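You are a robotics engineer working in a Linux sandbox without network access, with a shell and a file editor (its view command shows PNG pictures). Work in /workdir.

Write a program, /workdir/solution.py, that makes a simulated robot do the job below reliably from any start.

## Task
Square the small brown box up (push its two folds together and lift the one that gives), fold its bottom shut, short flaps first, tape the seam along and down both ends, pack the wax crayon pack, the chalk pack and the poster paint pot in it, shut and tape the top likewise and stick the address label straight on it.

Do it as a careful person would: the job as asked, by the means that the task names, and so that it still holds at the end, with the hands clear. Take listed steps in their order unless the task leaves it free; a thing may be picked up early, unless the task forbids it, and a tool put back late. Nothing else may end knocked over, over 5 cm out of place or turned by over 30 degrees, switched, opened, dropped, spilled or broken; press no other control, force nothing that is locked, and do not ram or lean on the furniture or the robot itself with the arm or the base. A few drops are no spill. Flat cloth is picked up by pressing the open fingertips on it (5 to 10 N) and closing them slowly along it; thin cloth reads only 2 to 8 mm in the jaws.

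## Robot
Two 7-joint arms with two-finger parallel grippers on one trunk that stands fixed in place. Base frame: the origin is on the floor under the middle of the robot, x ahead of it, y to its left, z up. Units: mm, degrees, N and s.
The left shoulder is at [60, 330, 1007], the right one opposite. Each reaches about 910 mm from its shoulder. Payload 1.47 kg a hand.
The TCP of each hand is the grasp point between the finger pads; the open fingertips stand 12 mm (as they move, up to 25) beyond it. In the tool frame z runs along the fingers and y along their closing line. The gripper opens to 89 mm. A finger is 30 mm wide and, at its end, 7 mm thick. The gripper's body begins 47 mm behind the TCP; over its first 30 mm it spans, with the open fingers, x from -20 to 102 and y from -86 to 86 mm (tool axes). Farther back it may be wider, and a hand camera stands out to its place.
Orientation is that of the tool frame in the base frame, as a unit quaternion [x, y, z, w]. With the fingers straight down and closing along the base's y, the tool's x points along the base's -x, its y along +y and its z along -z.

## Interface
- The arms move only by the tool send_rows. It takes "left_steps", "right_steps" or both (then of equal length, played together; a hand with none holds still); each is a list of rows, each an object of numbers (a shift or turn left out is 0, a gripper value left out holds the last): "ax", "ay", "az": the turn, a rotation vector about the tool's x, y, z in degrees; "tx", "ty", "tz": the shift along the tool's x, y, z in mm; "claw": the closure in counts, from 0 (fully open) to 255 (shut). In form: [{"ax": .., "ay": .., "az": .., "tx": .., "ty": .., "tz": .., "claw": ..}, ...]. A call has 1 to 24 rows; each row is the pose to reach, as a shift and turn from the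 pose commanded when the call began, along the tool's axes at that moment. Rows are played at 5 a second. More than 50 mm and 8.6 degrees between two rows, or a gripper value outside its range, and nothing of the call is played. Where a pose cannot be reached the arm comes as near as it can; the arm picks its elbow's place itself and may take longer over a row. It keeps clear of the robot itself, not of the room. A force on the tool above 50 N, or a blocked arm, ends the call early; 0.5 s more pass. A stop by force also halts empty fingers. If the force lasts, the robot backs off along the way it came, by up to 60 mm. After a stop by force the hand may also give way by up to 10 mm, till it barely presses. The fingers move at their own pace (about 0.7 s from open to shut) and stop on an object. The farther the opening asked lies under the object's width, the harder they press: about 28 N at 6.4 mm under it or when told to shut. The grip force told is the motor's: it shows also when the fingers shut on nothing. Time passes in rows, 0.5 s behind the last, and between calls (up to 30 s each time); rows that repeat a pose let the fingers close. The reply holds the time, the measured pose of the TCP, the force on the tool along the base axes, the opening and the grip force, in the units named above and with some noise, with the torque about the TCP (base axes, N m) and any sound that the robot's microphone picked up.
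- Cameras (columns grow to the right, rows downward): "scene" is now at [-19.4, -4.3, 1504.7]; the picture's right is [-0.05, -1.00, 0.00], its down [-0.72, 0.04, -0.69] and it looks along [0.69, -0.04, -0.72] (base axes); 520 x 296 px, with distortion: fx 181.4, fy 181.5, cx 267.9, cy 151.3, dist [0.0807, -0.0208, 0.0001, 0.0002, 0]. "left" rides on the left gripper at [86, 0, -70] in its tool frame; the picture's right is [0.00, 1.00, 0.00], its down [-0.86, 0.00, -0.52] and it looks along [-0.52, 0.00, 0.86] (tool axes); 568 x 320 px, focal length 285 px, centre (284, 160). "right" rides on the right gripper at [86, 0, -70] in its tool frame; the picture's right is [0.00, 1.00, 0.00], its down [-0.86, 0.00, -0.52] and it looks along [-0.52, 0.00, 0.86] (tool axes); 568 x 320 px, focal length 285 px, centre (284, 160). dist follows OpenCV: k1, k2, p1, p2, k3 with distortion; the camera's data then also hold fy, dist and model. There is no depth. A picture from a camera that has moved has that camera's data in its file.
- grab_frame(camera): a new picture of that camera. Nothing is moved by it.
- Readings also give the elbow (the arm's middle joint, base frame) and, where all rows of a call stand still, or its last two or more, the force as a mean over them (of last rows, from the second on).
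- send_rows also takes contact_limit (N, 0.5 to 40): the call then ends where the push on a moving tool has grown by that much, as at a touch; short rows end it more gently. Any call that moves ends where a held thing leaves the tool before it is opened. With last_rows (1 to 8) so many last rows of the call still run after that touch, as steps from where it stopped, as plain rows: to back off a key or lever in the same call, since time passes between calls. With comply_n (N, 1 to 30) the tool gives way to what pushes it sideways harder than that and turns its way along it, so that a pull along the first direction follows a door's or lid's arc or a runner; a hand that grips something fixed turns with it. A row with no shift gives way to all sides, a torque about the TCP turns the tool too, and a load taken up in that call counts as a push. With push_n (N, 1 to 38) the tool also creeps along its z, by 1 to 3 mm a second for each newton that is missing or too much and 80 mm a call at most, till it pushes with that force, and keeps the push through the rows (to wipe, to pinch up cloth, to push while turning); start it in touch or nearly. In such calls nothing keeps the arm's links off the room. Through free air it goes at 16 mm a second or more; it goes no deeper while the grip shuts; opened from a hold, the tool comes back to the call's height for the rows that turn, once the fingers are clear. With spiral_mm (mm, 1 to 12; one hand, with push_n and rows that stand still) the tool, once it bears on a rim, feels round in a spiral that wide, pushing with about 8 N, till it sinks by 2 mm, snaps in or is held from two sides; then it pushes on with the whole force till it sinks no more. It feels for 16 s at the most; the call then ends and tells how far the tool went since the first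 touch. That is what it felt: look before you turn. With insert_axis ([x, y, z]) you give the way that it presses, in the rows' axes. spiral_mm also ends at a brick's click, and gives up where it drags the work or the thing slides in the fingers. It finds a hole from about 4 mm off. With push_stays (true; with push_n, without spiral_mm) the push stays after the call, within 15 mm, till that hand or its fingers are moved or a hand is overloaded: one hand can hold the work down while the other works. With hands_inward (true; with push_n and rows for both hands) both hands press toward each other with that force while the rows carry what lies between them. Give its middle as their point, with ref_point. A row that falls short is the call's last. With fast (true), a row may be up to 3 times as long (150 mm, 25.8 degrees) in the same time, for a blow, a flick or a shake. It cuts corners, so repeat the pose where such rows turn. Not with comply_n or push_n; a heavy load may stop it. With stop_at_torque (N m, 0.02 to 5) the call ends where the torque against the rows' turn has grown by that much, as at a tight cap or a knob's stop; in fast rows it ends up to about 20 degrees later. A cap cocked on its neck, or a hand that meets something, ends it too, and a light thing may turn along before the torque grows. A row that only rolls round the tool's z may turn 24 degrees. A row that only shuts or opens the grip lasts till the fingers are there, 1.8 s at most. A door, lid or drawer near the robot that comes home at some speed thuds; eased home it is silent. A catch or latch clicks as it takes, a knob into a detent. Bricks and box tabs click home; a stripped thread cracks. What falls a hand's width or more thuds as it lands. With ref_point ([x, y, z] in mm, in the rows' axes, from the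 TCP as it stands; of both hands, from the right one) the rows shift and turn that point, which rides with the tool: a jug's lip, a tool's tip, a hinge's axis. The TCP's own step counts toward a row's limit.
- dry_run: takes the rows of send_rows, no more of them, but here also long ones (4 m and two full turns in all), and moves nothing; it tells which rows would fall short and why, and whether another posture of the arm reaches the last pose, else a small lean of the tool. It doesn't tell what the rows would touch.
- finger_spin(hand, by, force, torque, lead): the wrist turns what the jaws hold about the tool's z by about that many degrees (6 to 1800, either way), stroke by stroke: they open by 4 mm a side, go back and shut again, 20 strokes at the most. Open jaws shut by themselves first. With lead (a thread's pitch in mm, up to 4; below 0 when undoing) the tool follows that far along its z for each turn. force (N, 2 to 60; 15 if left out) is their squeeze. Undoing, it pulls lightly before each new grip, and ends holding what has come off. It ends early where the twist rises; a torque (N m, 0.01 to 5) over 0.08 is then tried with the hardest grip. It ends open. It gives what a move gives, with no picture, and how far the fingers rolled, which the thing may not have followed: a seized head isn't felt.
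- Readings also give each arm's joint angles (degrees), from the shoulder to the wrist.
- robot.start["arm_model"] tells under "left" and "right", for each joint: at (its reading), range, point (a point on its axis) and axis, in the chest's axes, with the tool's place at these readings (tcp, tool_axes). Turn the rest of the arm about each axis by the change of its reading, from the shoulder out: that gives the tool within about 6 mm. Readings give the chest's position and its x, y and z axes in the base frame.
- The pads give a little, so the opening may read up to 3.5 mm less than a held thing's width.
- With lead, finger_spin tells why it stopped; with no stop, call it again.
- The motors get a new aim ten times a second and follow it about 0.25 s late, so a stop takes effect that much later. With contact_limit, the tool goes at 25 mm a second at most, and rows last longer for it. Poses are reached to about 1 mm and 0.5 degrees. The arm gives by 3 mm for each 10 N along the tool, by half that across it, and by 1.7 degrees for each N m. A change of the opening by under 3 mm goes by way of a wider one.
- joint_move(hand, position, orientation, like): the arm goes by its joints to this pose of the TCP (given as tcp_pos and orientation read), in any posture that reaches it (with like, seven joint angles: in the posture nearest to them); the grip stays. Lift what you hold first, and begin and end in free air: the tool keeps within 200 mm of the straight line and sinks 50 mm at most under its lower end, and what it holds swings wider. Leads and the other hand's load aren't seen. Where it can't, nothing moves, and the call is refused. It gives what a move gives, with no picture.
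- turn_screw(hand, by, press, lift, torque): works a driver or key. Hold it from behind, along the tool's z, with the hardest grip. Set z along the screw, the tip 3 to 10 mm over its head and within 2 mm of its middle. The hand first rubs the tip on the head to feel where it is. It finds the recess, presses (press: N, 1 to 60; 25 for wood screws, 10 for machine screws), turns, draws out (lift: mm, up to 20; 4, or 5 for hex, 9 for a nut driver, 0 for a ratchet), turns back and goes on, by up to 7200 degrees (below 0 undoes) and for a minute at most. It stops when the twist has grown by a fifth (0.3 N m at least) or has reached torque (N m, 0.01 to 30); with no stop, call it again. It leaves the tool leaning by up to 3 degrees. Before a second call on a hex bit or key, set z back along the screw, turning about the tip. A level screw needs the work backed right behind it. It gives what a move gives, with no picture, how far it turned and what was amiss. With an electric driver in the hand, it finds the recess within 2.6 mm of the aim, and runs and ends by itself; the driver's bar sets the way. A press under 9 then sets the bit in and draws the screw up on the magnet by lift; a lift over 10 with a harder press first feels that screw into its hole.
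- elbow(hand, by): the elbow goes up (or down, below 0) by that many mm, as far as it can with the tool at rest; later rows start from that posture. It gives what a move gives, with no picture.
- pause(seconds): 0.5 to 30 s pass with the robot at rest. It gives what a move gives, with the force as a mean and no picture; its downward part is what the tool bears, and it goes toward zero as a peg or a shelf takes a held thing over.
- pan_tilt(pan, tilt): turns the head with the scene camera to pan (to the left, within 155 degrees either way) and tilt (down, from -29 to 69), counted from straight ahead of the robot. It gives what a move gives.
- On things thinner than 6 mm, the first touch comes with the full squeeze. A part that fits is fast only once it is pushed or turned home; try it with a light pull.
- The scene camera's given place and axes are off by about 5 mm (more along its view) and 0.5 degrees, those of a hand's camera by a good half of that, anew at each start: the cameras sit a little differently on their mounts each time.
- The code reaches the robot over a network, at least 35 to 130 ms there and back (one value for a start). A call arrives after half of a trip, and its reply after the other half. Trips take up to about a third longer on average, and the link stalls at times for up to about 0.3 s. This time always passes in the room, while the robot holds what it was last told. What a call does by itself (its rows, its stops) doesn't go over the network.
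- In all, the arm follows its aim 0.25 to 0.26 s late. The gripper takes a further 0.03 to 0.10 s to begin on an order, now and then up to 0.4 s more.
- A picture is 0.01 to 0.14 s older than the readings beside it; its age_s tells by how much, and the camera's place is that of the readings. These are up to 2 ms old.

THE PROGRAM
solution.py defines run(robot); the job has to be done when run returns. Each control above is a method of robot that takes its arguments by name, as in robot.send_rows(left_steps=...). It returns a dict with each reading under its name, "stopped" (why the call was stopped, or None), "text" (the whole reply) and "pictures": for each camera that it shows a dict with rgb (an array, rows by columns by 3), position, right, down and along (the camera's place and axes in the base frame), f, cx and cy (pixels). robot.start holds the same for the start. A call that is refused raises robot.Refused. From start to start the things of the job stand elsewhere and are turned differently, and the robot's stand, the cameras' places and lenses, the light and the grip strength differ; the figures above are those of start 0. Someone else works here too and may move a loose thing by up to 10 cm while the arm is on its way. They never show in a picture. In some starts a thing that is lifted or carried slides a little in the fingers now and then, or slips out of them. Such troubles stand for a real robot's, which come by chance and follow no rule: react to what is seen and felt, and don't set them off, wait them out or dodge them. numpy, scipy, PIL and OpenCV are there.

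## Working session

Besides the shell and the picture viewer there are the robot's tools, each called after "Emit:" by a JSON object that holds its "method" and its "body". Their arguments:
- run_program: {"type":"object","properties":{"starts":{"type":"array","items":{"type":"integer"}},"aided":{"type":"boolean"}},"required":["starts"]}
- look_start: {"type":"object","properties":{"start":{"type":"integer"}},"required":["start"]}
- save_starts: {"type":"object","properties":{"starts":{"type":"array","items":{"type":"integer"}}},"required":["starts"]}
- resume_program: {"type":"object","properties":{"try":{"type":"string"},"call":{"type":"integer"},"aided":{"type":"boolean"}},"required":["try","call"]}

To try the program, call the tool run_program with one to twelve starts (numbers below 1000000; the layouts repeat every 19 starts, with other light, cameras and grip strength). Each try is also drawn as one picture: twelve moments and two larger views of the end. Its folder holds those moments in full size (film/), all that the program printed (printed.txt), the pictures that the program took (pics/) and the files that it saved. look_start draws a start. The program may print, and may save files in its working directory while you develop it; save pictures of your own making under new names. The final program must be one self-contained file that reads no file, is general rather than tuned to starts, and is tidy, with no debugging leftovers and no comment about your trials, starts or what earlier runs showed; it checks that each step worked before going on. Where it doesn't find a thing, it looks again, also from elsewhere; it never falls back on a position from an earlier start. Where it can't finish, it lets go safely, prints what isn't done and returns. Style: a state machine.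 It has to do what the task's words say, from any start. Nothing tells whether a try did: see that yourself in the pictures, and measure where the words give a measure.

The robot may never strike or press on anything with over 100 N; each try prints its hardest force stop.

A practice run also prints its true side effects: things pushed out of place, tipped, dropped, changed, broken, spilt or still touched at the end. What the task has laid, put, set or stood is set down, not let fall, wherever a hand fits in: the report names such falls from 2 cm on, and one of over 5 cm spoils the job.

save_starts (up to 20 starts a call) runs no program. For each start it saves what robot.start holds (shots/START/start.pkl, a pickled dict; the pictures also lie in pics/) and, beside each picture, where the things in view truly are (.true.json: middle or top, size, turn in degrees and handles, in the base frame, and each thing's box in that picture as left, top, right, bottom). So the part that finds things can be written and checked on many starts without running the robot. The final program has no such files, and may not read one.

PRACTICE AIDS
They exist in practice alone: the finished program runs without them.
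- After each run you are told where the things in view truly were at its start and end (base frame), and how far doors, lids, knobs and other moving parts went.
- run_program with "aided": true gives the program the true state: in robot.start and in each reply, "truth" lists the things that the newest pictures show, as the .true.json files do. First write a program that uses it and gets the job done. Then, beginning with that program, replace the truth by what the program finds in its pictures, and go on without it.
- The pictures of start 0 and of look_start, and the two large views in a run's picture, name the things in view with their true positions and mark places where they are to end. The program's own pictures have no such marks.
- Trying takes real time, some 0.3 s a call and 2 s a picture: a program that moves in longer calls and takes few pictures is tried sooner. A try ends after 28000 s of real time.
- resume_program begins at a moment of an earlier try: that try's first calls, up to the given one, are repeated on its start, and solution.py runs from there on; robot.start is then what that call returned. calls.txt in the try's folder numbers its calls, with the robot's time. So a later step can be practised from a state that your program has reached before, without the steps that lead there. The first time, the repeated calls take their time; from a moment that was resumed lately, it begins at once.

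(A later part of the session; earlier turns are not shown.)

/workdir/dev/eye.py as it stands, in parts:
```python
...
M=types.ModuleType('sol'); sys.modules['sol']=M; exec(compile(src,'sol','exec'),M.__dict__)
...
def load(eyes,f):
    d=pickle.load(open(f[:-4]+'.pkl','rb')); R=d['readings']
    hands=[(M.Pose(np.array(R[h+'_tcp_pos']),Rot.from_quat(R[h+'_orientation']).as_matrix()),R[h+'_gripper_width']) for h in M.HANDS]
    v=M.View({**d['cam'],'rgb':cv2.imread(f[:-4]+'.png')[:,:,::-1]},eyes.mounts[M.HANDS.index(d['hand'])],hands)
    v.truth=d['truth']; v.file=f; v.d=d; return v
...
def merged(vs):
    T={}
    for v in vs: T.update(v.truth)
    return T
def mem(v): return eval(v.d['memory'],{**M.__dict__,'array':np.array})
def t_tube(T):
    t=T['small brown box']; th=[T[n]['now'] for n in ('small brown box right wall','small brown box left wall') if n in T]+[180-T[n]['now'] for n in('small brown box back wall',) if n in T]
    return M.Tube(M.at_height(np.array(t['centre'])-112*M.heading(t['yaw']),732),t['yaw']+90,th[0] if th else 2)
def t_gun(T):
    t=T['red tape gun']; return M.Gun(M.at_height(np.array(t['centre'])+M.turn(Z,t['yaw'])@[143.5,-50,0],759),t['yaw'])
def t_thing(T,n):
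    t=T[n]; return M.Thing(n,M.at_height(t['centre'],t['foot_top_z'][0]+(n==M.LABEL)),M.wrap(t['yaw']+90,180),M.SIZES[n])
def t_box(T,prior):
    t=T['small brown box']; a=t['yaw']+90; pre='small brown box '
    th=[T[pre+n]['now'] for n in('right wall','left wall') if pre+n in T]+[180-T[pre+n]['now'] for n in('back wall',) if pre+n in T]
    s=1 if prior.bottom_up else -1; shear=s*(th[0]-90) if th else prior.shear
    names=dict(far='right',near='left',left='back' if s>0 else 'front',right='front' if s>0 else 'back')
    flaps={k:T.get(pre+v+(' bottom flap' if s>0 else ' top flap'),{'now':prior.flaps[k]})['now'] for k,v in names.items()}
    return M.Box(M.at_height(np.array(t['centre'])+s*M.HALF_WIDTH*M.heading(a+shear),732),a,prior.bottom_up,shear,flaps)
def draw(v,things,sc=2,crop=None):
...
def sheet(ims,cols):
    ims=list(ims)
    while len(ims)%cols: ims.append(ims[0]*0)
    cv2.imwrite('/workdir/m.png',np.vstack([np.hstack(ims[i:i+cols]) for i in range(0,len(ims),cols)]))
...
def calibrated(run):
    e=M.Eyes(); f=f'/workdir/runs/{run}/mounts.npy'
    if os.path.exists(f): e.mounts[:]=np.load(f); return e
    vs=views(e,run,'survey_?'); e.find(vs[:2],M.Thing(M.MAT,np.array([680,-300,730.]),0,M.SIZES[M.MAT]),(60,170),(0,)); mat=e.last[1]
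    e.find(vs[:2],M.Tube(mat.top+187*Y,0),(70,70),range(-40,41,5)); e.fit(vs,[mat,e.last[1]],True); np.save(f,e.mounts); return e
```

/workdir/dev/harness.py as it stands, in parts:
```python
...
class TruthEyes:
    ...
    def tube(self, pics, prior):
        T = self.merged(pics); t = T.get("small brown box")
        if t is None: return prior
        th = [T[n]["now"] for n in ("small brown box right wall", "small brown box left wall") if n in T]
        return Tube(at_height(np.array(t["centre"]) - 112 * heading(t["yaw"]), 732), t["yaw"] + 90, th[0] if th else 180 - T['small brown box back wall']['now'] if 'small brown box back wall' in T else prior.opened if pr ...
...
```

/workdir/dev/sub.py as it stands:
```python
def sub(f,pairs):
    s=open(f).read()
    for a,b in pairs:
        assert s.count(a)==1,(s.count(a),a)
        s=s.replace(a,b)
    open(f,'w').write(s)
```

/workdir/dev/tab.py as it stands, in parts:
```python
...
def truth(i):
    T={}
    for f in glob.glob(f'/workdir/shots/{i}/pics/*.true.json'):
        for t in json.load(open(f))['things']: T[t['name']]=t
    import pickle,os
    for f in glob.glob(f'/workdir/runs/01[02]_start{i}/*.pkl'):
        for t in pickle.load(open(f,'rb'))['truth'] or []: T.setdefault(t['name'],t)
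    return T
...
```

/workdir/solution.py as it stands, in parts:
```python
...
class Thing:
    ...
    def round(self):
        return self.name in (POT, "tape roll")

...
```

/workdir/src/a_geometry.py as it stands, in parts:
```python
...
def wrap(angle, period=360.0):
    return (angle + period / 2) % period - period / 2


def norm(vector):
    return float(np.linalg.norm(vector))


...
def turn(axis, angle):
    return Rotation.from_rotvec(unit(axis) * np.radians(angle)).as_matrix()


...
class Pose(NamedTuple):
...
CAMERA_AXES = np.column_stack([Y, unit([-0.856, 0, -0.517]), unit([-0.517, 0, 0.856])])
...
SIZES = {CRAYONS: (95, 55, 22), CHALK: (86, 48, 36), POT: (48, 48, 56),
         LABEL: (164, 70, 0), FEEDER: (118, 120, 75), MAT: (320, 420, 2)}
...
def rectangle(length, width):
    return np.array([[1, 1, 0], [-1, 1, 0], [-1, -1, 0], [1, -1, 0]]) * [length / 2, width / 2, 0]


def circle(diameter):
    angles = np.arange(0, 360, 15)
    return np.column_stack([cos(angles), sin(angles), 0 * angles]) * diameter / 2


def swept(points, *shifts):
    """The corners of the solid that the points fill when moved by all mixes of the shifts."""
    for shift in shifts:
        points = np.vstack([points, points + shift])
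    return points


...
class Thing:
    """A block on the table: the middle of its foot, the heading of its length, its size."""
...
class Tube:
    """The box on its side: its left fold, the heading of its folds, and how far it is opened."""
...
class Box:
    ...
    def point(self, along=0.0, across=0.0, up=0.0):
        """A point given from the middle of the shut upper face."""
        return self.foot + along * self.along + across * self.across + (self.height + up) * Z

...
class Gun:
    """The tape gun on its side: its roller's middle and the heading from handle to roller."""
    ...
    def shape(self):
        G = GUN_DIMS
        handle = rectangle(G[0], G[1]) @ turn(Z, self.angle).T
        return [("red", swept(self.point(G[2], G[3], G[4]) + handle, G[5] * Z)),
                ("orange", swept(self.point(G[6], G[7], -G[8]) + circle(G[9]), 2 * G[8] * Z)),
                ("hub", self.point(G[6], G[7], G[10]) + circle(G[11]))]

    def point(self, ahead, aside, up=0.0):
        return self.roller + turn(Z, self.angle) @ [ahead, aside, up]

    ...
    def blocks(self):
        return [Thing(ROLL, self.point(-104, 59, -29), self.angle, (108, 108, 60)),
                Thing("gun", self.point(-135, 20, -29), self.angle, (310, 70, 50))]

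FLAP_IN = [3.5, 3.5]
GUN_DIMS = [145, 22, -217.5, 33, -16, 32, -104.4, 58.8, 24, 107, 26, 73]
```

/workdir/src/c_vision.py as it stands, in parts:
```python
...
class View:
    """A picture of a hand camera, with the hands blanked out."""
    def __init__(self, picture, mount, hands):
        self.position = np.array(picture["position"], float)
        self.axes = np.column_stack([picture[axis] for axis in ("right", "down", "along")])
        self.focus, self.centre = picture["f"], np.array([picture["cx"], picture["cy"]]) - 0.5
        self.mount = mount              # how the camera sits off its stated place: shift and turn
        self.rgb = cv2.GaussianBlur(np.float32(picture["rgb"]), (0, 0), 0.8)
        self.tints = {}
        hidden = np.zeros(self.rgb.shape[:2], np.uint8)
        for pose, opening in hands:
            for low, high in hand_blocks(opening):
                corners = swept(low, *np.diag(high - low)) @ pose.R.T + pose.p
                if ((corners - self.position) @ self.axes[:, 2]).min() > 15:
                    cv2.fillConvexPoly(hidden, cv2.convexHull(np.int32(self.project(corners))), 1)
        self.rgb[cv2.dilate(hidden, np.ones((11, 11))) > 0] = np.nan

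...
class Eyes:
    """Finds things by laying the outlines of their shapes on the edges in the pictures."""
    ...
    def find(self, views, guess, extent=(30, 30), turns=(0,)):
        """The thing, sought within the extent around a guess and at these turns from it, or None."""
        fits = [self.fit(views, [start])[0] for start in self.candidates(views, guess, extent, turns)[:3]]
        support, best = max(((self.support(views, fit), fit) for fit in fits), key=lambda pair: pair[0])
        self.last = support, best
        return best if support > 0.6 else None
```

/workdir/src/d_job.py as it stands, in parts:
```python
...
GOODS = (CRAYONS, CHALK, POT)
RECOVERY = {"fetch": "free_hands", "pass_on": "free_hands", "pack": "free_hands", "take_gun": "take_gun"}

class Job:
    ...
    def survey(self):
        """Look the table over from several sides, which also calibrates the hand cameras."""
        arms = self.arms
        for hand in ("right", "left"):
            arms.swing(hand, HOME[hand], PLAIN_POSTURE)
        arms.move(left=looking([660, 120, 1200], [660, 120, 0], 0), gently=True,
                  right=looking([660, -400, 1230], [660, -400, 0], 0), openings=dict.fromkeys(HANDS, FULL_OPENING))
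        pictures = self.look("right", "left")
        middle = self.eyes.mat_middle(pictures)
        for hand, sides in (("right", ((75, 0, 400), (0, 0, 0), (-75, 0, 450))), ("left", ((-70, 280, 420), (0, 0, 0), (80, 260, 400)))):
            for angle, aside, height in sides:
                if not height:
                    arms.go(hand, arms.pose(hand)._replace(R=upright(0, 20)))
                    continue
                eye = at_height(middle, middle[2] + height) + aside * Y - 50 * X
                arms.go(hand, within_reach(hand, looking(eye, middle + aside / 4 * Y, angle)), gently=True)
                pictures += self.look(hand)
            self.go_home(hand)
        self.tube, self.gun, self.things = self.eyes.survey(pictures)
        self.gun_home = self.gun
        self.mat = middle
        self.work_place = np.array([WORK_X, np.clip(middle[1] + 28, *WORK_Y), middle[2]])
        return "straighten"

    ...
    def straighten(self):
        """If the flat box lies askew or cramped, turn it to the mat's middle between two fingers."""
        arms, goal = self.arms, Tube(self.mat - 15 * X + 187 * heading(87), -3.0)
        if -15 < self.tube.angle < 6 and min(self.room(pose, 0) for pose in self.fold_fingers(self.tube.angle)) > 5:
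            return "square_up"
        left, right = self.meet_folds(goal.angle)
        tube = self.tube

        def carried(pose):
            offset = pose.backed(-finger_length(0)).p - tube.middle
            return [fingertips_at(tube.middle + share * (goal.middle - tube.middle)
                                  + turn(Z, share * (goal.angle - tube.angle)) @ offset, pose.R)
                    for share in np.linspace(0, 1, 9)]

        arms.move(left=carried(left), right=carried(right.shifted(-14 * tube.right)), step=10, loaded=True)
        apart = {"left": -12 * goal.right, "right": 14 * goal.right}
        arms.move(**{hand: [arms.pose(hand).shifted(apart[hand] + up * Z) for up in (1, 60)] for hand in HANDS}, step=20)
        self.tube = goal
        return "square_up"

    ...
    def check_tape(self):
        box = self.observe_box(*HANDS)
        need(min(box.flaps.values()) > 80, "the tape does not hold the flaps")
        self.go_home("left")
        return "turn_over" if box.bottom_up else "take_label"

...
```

View /workdir/m.png

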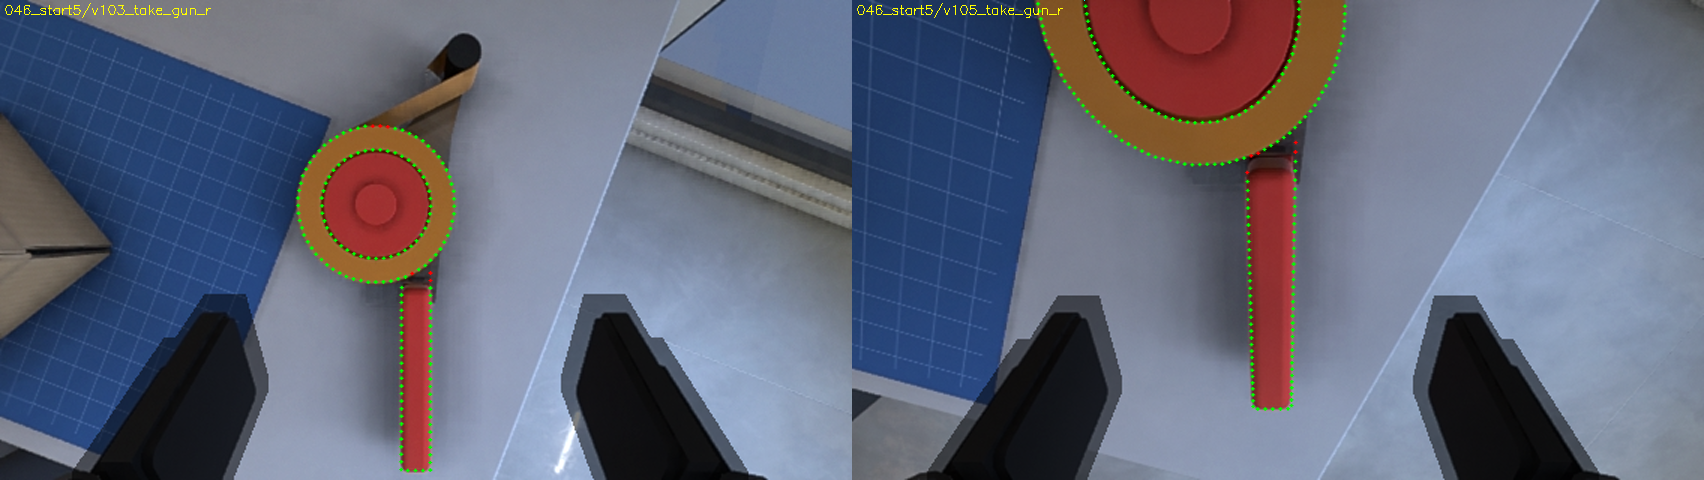

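```bash
cd /workdir && cat > /tmp/p.py <<'EOF'
from sub import sub
f='/workdir/src/a_geometry.py'
s=open(f).read(); a=s.index('        G = GUN_DIMS'); b=s.index('    def point(self, ahead, aside')
s=s[:a]+'''        handle, hub = self.point(-229.5, 33, -10) + rectangle(132, 20.5) @ turn(Z, self.angle).T, self.point(-106.7, 60, 27)
        return [("red", swept(handle, 25 * Z)), ("orange", swept(hub + circle(107), -54 * Z)), ("hub", hub + circle(75))]

'''+s[b:]
s=s[:s.index('GUN_DIMS = ')].replace('self.point(-104, 59, -29)','self.point(-106.7, 60, -29)')
open(f,'w').write(s)
EOF
dev/py /tmp/p.py; cat > /tmp/q.py <<'EOF'
from eye import *
import tab
def old(e,d,n,h):
    p=pickle.load(open(f'{d}/{n}.pkl','rb')); c=p['pic']; R=np.column_stack([c['right'],c['down'],c['along']])@M.CAMERA_AXES.T
    v=M.View(c,e.mounts[h],[(M.Pose(c['position']-R@M.CAMERA_PLACE,R),89)]); v.file=f'{d}/{n}.png'; return v
for i in range(19):
    d=glob.glob(f'/workdir/runs/01[02]_start{i}')
    if not d: continue
    d=d[0]; T=tab.truth(i); e=M.Eyes(); t0=time.time(); vs=[old(e,d,'r1',1),old(e,d,'l1',0)]; o=[]
    e.find(vs,M.Thing(M.MAT,np.array([680,-300,730.]),0,M.SIZES[M.MAT]),(60,170),(0,)); s,mat=e.last; o.append('mat %.2f %s'%(s,mat.foot[:2].round()))
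    e.find(vs,M.Tube(mat.top+187*Y,0),(70,70),range(-45,46,5)); s,tube=e.last; o.append('tube %.2f %.0f'%(s,M.norm(tube.fold-t_tube(T).fold)))
    e.find(vs[:1],M.Gun(np.array([860,mat.foot[1]-330,759.]),0),(150,120),range(-30,61,10)); s,g=e.last; o.append('gun %.2f %.0f'%(s,M.norm(g.point(-178,33)-t_gun(T).point(-178,33))))
    for n in (M.CRAYONS,M.CHALK,M.POT,M.LABEL):
        e.find(vs[1:],M.Thing(n,np.array([730,130,805. if n==M.LABEL else 730.]),0,M.SIZES[n]),(220,260),range(-90,90,180 if n==M.POT else 12)); s,t=e.last; tt=t_thing(T,n)
        o.append('%s %.2f %.0f/%.0f'%(n.split()[-2][:3],s,M.norm(t.foot-tt.foot),M.wrap(t.angle-tt.angle,180)*(n!=M.POT)))
    print(i,' | '.join(o),'t%.1f'%(time.time()-t0))
EOF
dev/py /tmp/q.py
```

```text
0 mat 1.00 [ 678. -262.] | tube 0.99 2 | gun 0.95 1 | cra 0.95 2/0 | cha 1.00 1/0 | pai 0.95 1/-0 | add 1.00 1/0 t1.7
1 mat 0.71 [ 677. -365.] | tube 0.82 4 | gun 0.98 6 | cra 0.88 7/0 | cha 0.97 5/0 | pai 1.00 6/0 | add 0.95 6/-0 t1.7
2 mat 0.49 [ 682. -258.] | tube 0.72 5 | gun 0.97 3 | cra 0.96 5/-0 | cha 0.97 4/0 | pai 0.95 4/-0 | add 0.92 4/-1 t1.9
3 mat 0.65 [ 674. -262.] | tube 1.00 1 | gun 0.96 4 | cra 0.97 4/-0 | cha 1.00 2/0 | pai 0.89 1/0 | add 1.00 2/-1 t1.8
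4 mat 0.66 [ 675. -308.] | tube 0.75 6 | gun 0.96 5 | cra 0.82 4/2 | cha 1.00 6/1 | pai 1.00 3/0 | add 1.00 4/1 t1.9
5 mat 0.58 [ 680. -257.] | tube 0.94 4 | gun 0.96 4 | cra 0.92 2/-1 | cha 0.97 2/0 | pai 1.00 2/0 | add 1.00 3/-0 t1.7
6 mat 0.50 [ 673. -254.] | tube 0.75 3 | gun 0.93 5 | cra 0.92 7/-0 | cha 1.00 5/1 | pai 0.78 8/-0 | add 1.00 6/0 t1.8
7 mat 0.80 [ 725. -259.] | tube 0.98 2 | gun 0.95 3 | cra 0.97 3/-0 | cha 1.00 4/1 | pai 1.00 5/0 | add 1.00 4/-0 t1.8
8 mat 0.63 [ 680. -256.] | tube 0.78 5 | gun 0.97 5 | cra 0.95 2/-0 | cha 1.00 0/-1 | pai 0.95 2/0 | add 0.98 2/-0 t2.1
9 mat 0.59 [ 676. -364.] | tube 0.91 2 | gun 0.86 4 | cra 0.96 7/0 | cha 0.97 5/-0 | pai 1.00 4/-0 | add 0.98 5/-0 t1.7
10 mat 0.99 [ 676. -265.] | tube 0.94 4 | gun 0.86 4 | cra 1.00 3/1 | cha 0.90 5/-0 | pai 0.95 4/0 | add 1.00 4/-0 t1.7
11 mat 0.39 [ 677. -304.] | tube 0.88 6 | gun 0.97 5 | cra 0.92 4/-0 | cha 0.94 3/-0 | pai 1.00 4/0 | add 1.00 4/-0 t1.7
12 mat 0.73 [ 678. -212.] | tube 0.97 1 | gun 0.87 3 | cra 0.95 1/0 | cha 1.00 1/0 | pai 1.00 1/-0 | add 1.00 1/0 t1.7
13 mat 0.66 [ 729. -263.] | tube 0.94 2 | gun 0.93 4 | cra 0.95 4/0 | cha 0.86 4/2 | pai 0.90 6/-0 | add 0.92 3/-0 t1.7
14 mat 0.54 [ 678. -308.] | tube 0.85 3 | gun 0.95 5 | cra 0.95 5/0 | cha 0.97 7/-0 | pai 1.00 2/-0 | add 0.98 4/0 t1.7
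15 mat 0.80 [ 677. -161.] | tube 0.97 1 | gun 0.92 2 | cra 0.95 3/-0 | cha 1.00 2/0 | pai 1.00 1/-0 | add 1.00 1/-0 t1.7
17 mat 0.58 [ 673. -360.] | tube 0.92 3 | gun 0.90 7 | cra 0.74 1/1 | cha 1.00 2/-0 | pai 0.90 2/0 | add 0.98 3/-1 t1.7
18 mat 0.50 [ 673. -263.] | tube 0.74 3 | gun 0.93 6 | cra 0.97 4/0 | cha 1.00 2/-1 | pai 1.00 3/0 | add 1.00 4/-1 t1.7
```

```bash
cd /workdir && cat > /tmp/q.py <<'EOF'
from eye import *
import re
ims=[]
for run in ('043_start1','043_start9','044_start0','045_start0','046_start5'):
    e=calibrated(run); fs=sorted(glob.glob(f'/workdir/runs/{run}/v*.png')); groups=[]
    for f in fs:
        n,st,h=re.match(r'v(\d+)_(\w+)_(.)\.png',f.split('/')[-1]).groups(); n=int(n)
        if groups and groups[-1][0]==n-1 and groups[-1][1]==st: groups[-1][0]=n; groups[-1][2].append(f)
        else: groups.append([n,st,[f]])
    for n,st,ff in groups:
        if st in('survey','take_gun','fetch','take_label','straighten'): continue
        vs=[load(e,f) for f in ff]; T=merged(vs); job=mem(vs[0])['job']
        if 'small brown box' not in T: continue
        if st=='square_up':
            tt=t_tube(T); e.find(vs,M.replace(job['tube'],opened=47. if tt.opened>10 else 2.),(45,45)); s,b=e.last
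            print(run,n,st,len(vs),'%.2f'%s,b.fold-tt.fold,'%.1f'%(b.angle-tt.angle),'%.1f'%(b.opened-tt.opened))
        elif job['box']:
            tb=t_box(T,job['box']); e.find(vs,job['box'],(45,45),(-8,0,8)); s,b=e.last; d=b.foot-tb.foot
            print(run,n,st,''.join(f[-5] for f in ff),'%.2f'%s,'al %.1f ac %.1f an %.1f sh %.1f'%(d@tb.along,d@tb.across,b.angle-tb.angle,b.shear-tb.shear),np.array([b.flaps[k]-tb.flaps[k] for k in b.flaps]).round(),np.array([tb.flaps[k] for k in b.flaps]).round(),'off %.0f'%M.norm(job['box'].foot-tb.foot))
        if run=='046_start5' and n in(49,72,81,99,187): ims+=[draw(v,[b],1.1) for v in vs]
sheet(ims,3)
EOF
dev/py /tmp/q.py
```

```text
043_start1 20 square_up 2 0.91 [1.4 0.4 0. ] -0.3 1.0
043_start1 37 square_up 1 0.85 [ 0.3 -2.8  0. ] -0.4 1.8
043_start1 56 fold_short_flaps lr 0.79 al -2.5 ac 1.4 an 0.4 sh -1.0 [ 1. -3. -0. -2.] [ 0. -0.  0.  0.] off 5
043_start1 65 fold_short_flaps l 0.64 al -2.7 ac 2.1 an 0.6 sh -1.9 [ 0. -0. -0. -2.] [97. 97. -1. -1.] off 5
043_start1 83 fold_long_flaps r 0.97 al 0.8 ac 0.8 an -0.6 sh 0.9 [-3.  0. -0. -0.] [90. 90. 90. 90.] off 6
043_start1 124 lay_gun lr 0.61 al 1.0 ac -0.3 an -0.3 sh -0.3 [0. 0. 0. 0.] [90. 90. 90. 90.] off 2
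043_start9 20 square_up 2 0.96 [ 0.9 -0.6  0. ] -0.1 1.3
043_start9 37 square_up 1 0.86 [ 0.1 -0.5  0. ] -0.1 1.0
043_start9 56 fold_short_flaps lr 0.77 al -2.9 ac 2.0 an 0.6 sh -1.4 [ 1. -3. -1. -2.] [ 0. -0. -0.  0.] off 4
043_start9 65 fold_short_flaps l 0.65 al -3.6 ac 1.2 an 0.3 sh -0.8 [ 1.  1. -0. -1.] [96. 96. -1. -1.] off 2
043_start9 83 fold_long_flaps r 0.97 al 1.2 ac 1.7 an 0.2 sh 1.0 [-0.  0. -0. -0.] [90. 90. 90. 90.] off 4
043_start9 142 check_tape lr 0.82 al 0.4 ac 0.4 an -0.7 sh 1.1 [-2. -0. -3.  0.] [90. 90. 90. 90.] off 4
043_start9 155 turn_over lr 0.37 al 7.9 ac -9.4 an 0.9 sh -2.6 [ 0.  0.  0. -0.] [90. 90. 90. 90.] off 38
044_start0 22 square_up 2 0.94 [ 1.  -0.4  0. ] -0.4 1.5
044_start0 39 square_up 1 0.79 [-1.1  0.4  0. ] 0.1 0.7
044_start0 62 fold_short_flaps lr 0.87 al -1.3 ac 1.1 an 0.0 sh -0.5 [ 1. -2. -1. -1.] [ 0. -0. -0.  0.] off 5
044_start0 71 fold_short_flaps l 0.78 al -2.8 ac 2.1 an 0.0 sh -0.7 [ 1.  0.  0. -1.] [96. 97. -0. -0.] off 6
044_start0 89 fold_long_flaps r 0.97 al 0.6 ac 1.8 an -0.0 sh 0.8 [1. 1. 5. 6.] [89. 89. 85. 84.] off 3
044_start0 139 check_tape lr 0.82 al 0.7 ac 1.2 an 0.2 sh 0.5 [-1. -1. -5. -3.] [90. 90. 90. 90.] off 8
044_start0 166 turn_over r 0.90 al -0.9 ac 1.0 an 0.5 sh -1.4 [-0. -1. -2.  0.] [ 0. 18. -0.  0.] off 8
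044_start0 176 spread_flaps r 0.79 al -1.1 ac 0.7 an 0.6 sh -0.9 [-0. -0. -3. -0.] [18.  0. -9. -8.] off 4
044_start0 196 pack r 0.86 al -1.7 ac 1.0 an 0.5 sh -1.1 [-1. -0. -2. -1.] [18.  0. -9. -8.] off 0
044_start0 222 pack lr 0.00 al 29.6 ac -37.1 an 0.0 sh 0.0 [0. 0. 0. 0.] [18.  0. -9. -8.] off 0
045_start0 22 square_up 2 0.94 [ 1.4 -0.4  0. ] -0.5 1.5
045_start0 39 square_up 1 0.82 [1.  0.9 0. ] -0.4 0.5
045_start0 62 fold_short_flaps lr 0.88 al -1.7 ac 1.2 an -0.2 sh -0.4 [ 1. -2. -1. -1.] [ 0. -0. -0.  0.] off 4
045_start0 71 fold_short_flaps l 0.76 al -1.6 ac 2.4 an 1.2 sh -0.2 [ 2.  1.  0. -0.] [95. 96. -0.  0.] off 8
045_start0 89 fold_long_flaps r 0.97 al 1.5 ac 2.3 an -0.1 sh 1.2 [-0.  0. -0. -0.] [90. 90. 90. 90.] off 4
045_start0 137 check_tape lr 0.82 al 0.1 ac 0.4 an -0.3 sh 0.7 [ 0.  0. -3. -2.] [90. 90. 90. 90.] off 4
045_start0 164 turn_over r 0.91 al -1.3 ac 1.4 an 0.4 sh -1.0 [ 1. -1. -1.  0.] [ 0. 14. -1.  0.] off 5
045_start0 174 spread_flaps r 0.78 al -1.0 ac 0.5 an 0.3 sh -0.5 [-1. -0. -3.  0.] [ 14.   0. -10.  -8.] off 1
045_start0 186 pack lr 0.40 al -0.4 ac 0.7 an 0.3 sh 0.5 [ -2.   0.  16. -42.] [ 14.   0. -10.  -8.] off 0
046_start5 32 square_up 2 0.94 [-0.4 -0.6  0. ] 0.2 1.5
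046_start5 49 square_up 1 0.85 [-0.6 -1.9  0. ] 0.2 1.3
046_start5 72 fold_short_flaps lr 0.75 al -1.3 ac -0.7 an 0.1 sh -0.4 [ 1. -2. -1.  0.] [ 0. -0. -0.  0.] off 6
046_start5 81 fold_short_flaps l 0.75 al -3.1 ac 1.1 an 1.1 sh 0.6 [ 0. -0. -0.  0.] [97. 97. -0.  0.] off 3
046_start5 99 fold_long_flaps r 0.97 al 1.0 ac 0.9 an 0.1 sh 1.3 [-0.  0. -0. -0.] [90. 90. 90. 90.] off 3
046_start5 160 check_tape lr 0.82 al 0.8 ac 0.5 an -0.2 sh 1.5 [-0. -0. -3.  0.] [90. 90. 90. 90.] off 4
046_start5 187 turn_over r 0.81 al -1.6 ac -0.5 an 0.1 sh -1.4 [ 1. -1. -2.  1.] [-0. 13. -1.  1.] off 5
046_start5 197 spread_flaps r 0.69 al -0.7 ac -0.2 an -0.0 sh -1.2 [-1. -0. -4.  0.] [ 13.  -0. -10.  -9.] off 2
046_start5 219 pack r 0.74 al -0.1 ac -0.5 an -0.1 sh -0.9 [-1. -1. -4.  0.] [ 13.  -0. -10.  -9.] off 0
046_start5 251 pack r 0.71 al -0.2 ac -0.2 an -0.1 sh -1.1 [-1. -1. -4.  0.] [ 13.  -0. -10.  -9.] off 0
046_start5 295 pack r 0.67 al -0.2 ac -1.0 an -0.2 sh -1.0 [-0. -1. -5.  1.] [ 13.  -0. -10.  -9.] off 0
046_start5 302 fold_short_flaps lr 0.68 al -2.9 ac -0.2 an -0.5 sh 0.0 [-3.  2. -1.  0.] [ 13.  -0. -10.  -9.] off 0
046_start5 311 fold_short_flaps l 0.71 al -3.8 ac 1.8 an 0.3 sh -0.1 [ 2. -0. -0. -1.] [ 94.  97. -10.  -9.] off 12
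046_start5 329 fold_long_flaps r 0.99 al -0.4 ac 0.1 an 0.5 sh -0.0 [ 0.  0. -1. -0.] [90. 90. 90. 90.] off 9
046_start5 377 check_tape lr 0.89 al -2.0 ac -0.6 an 0.9 sh -0.6 [-0. -0.  0. -3.] [90. 90. 90. 90.] off 1
046_start5 392 stick_label r 0.92 al -1.0 ac -0.5 an 0.7 sh -0.3 [ 0. -0. -0.  0.] [90. 90. 90. 90.] off 0
046_start5 394 stick_label r 0.75 al -1.2 ac 0.6 an 1.7 sh 0.6 [ 0.  0.  0. -4.] [90. 90. 90. 90.] off 0
046_start5 415 stick_label r 0.78 al 0.2 ac 0.1 an 0.1 sh -0.5 [ 0.  0. -0.  0.] [90. 90. 90. 90.] off 4
```

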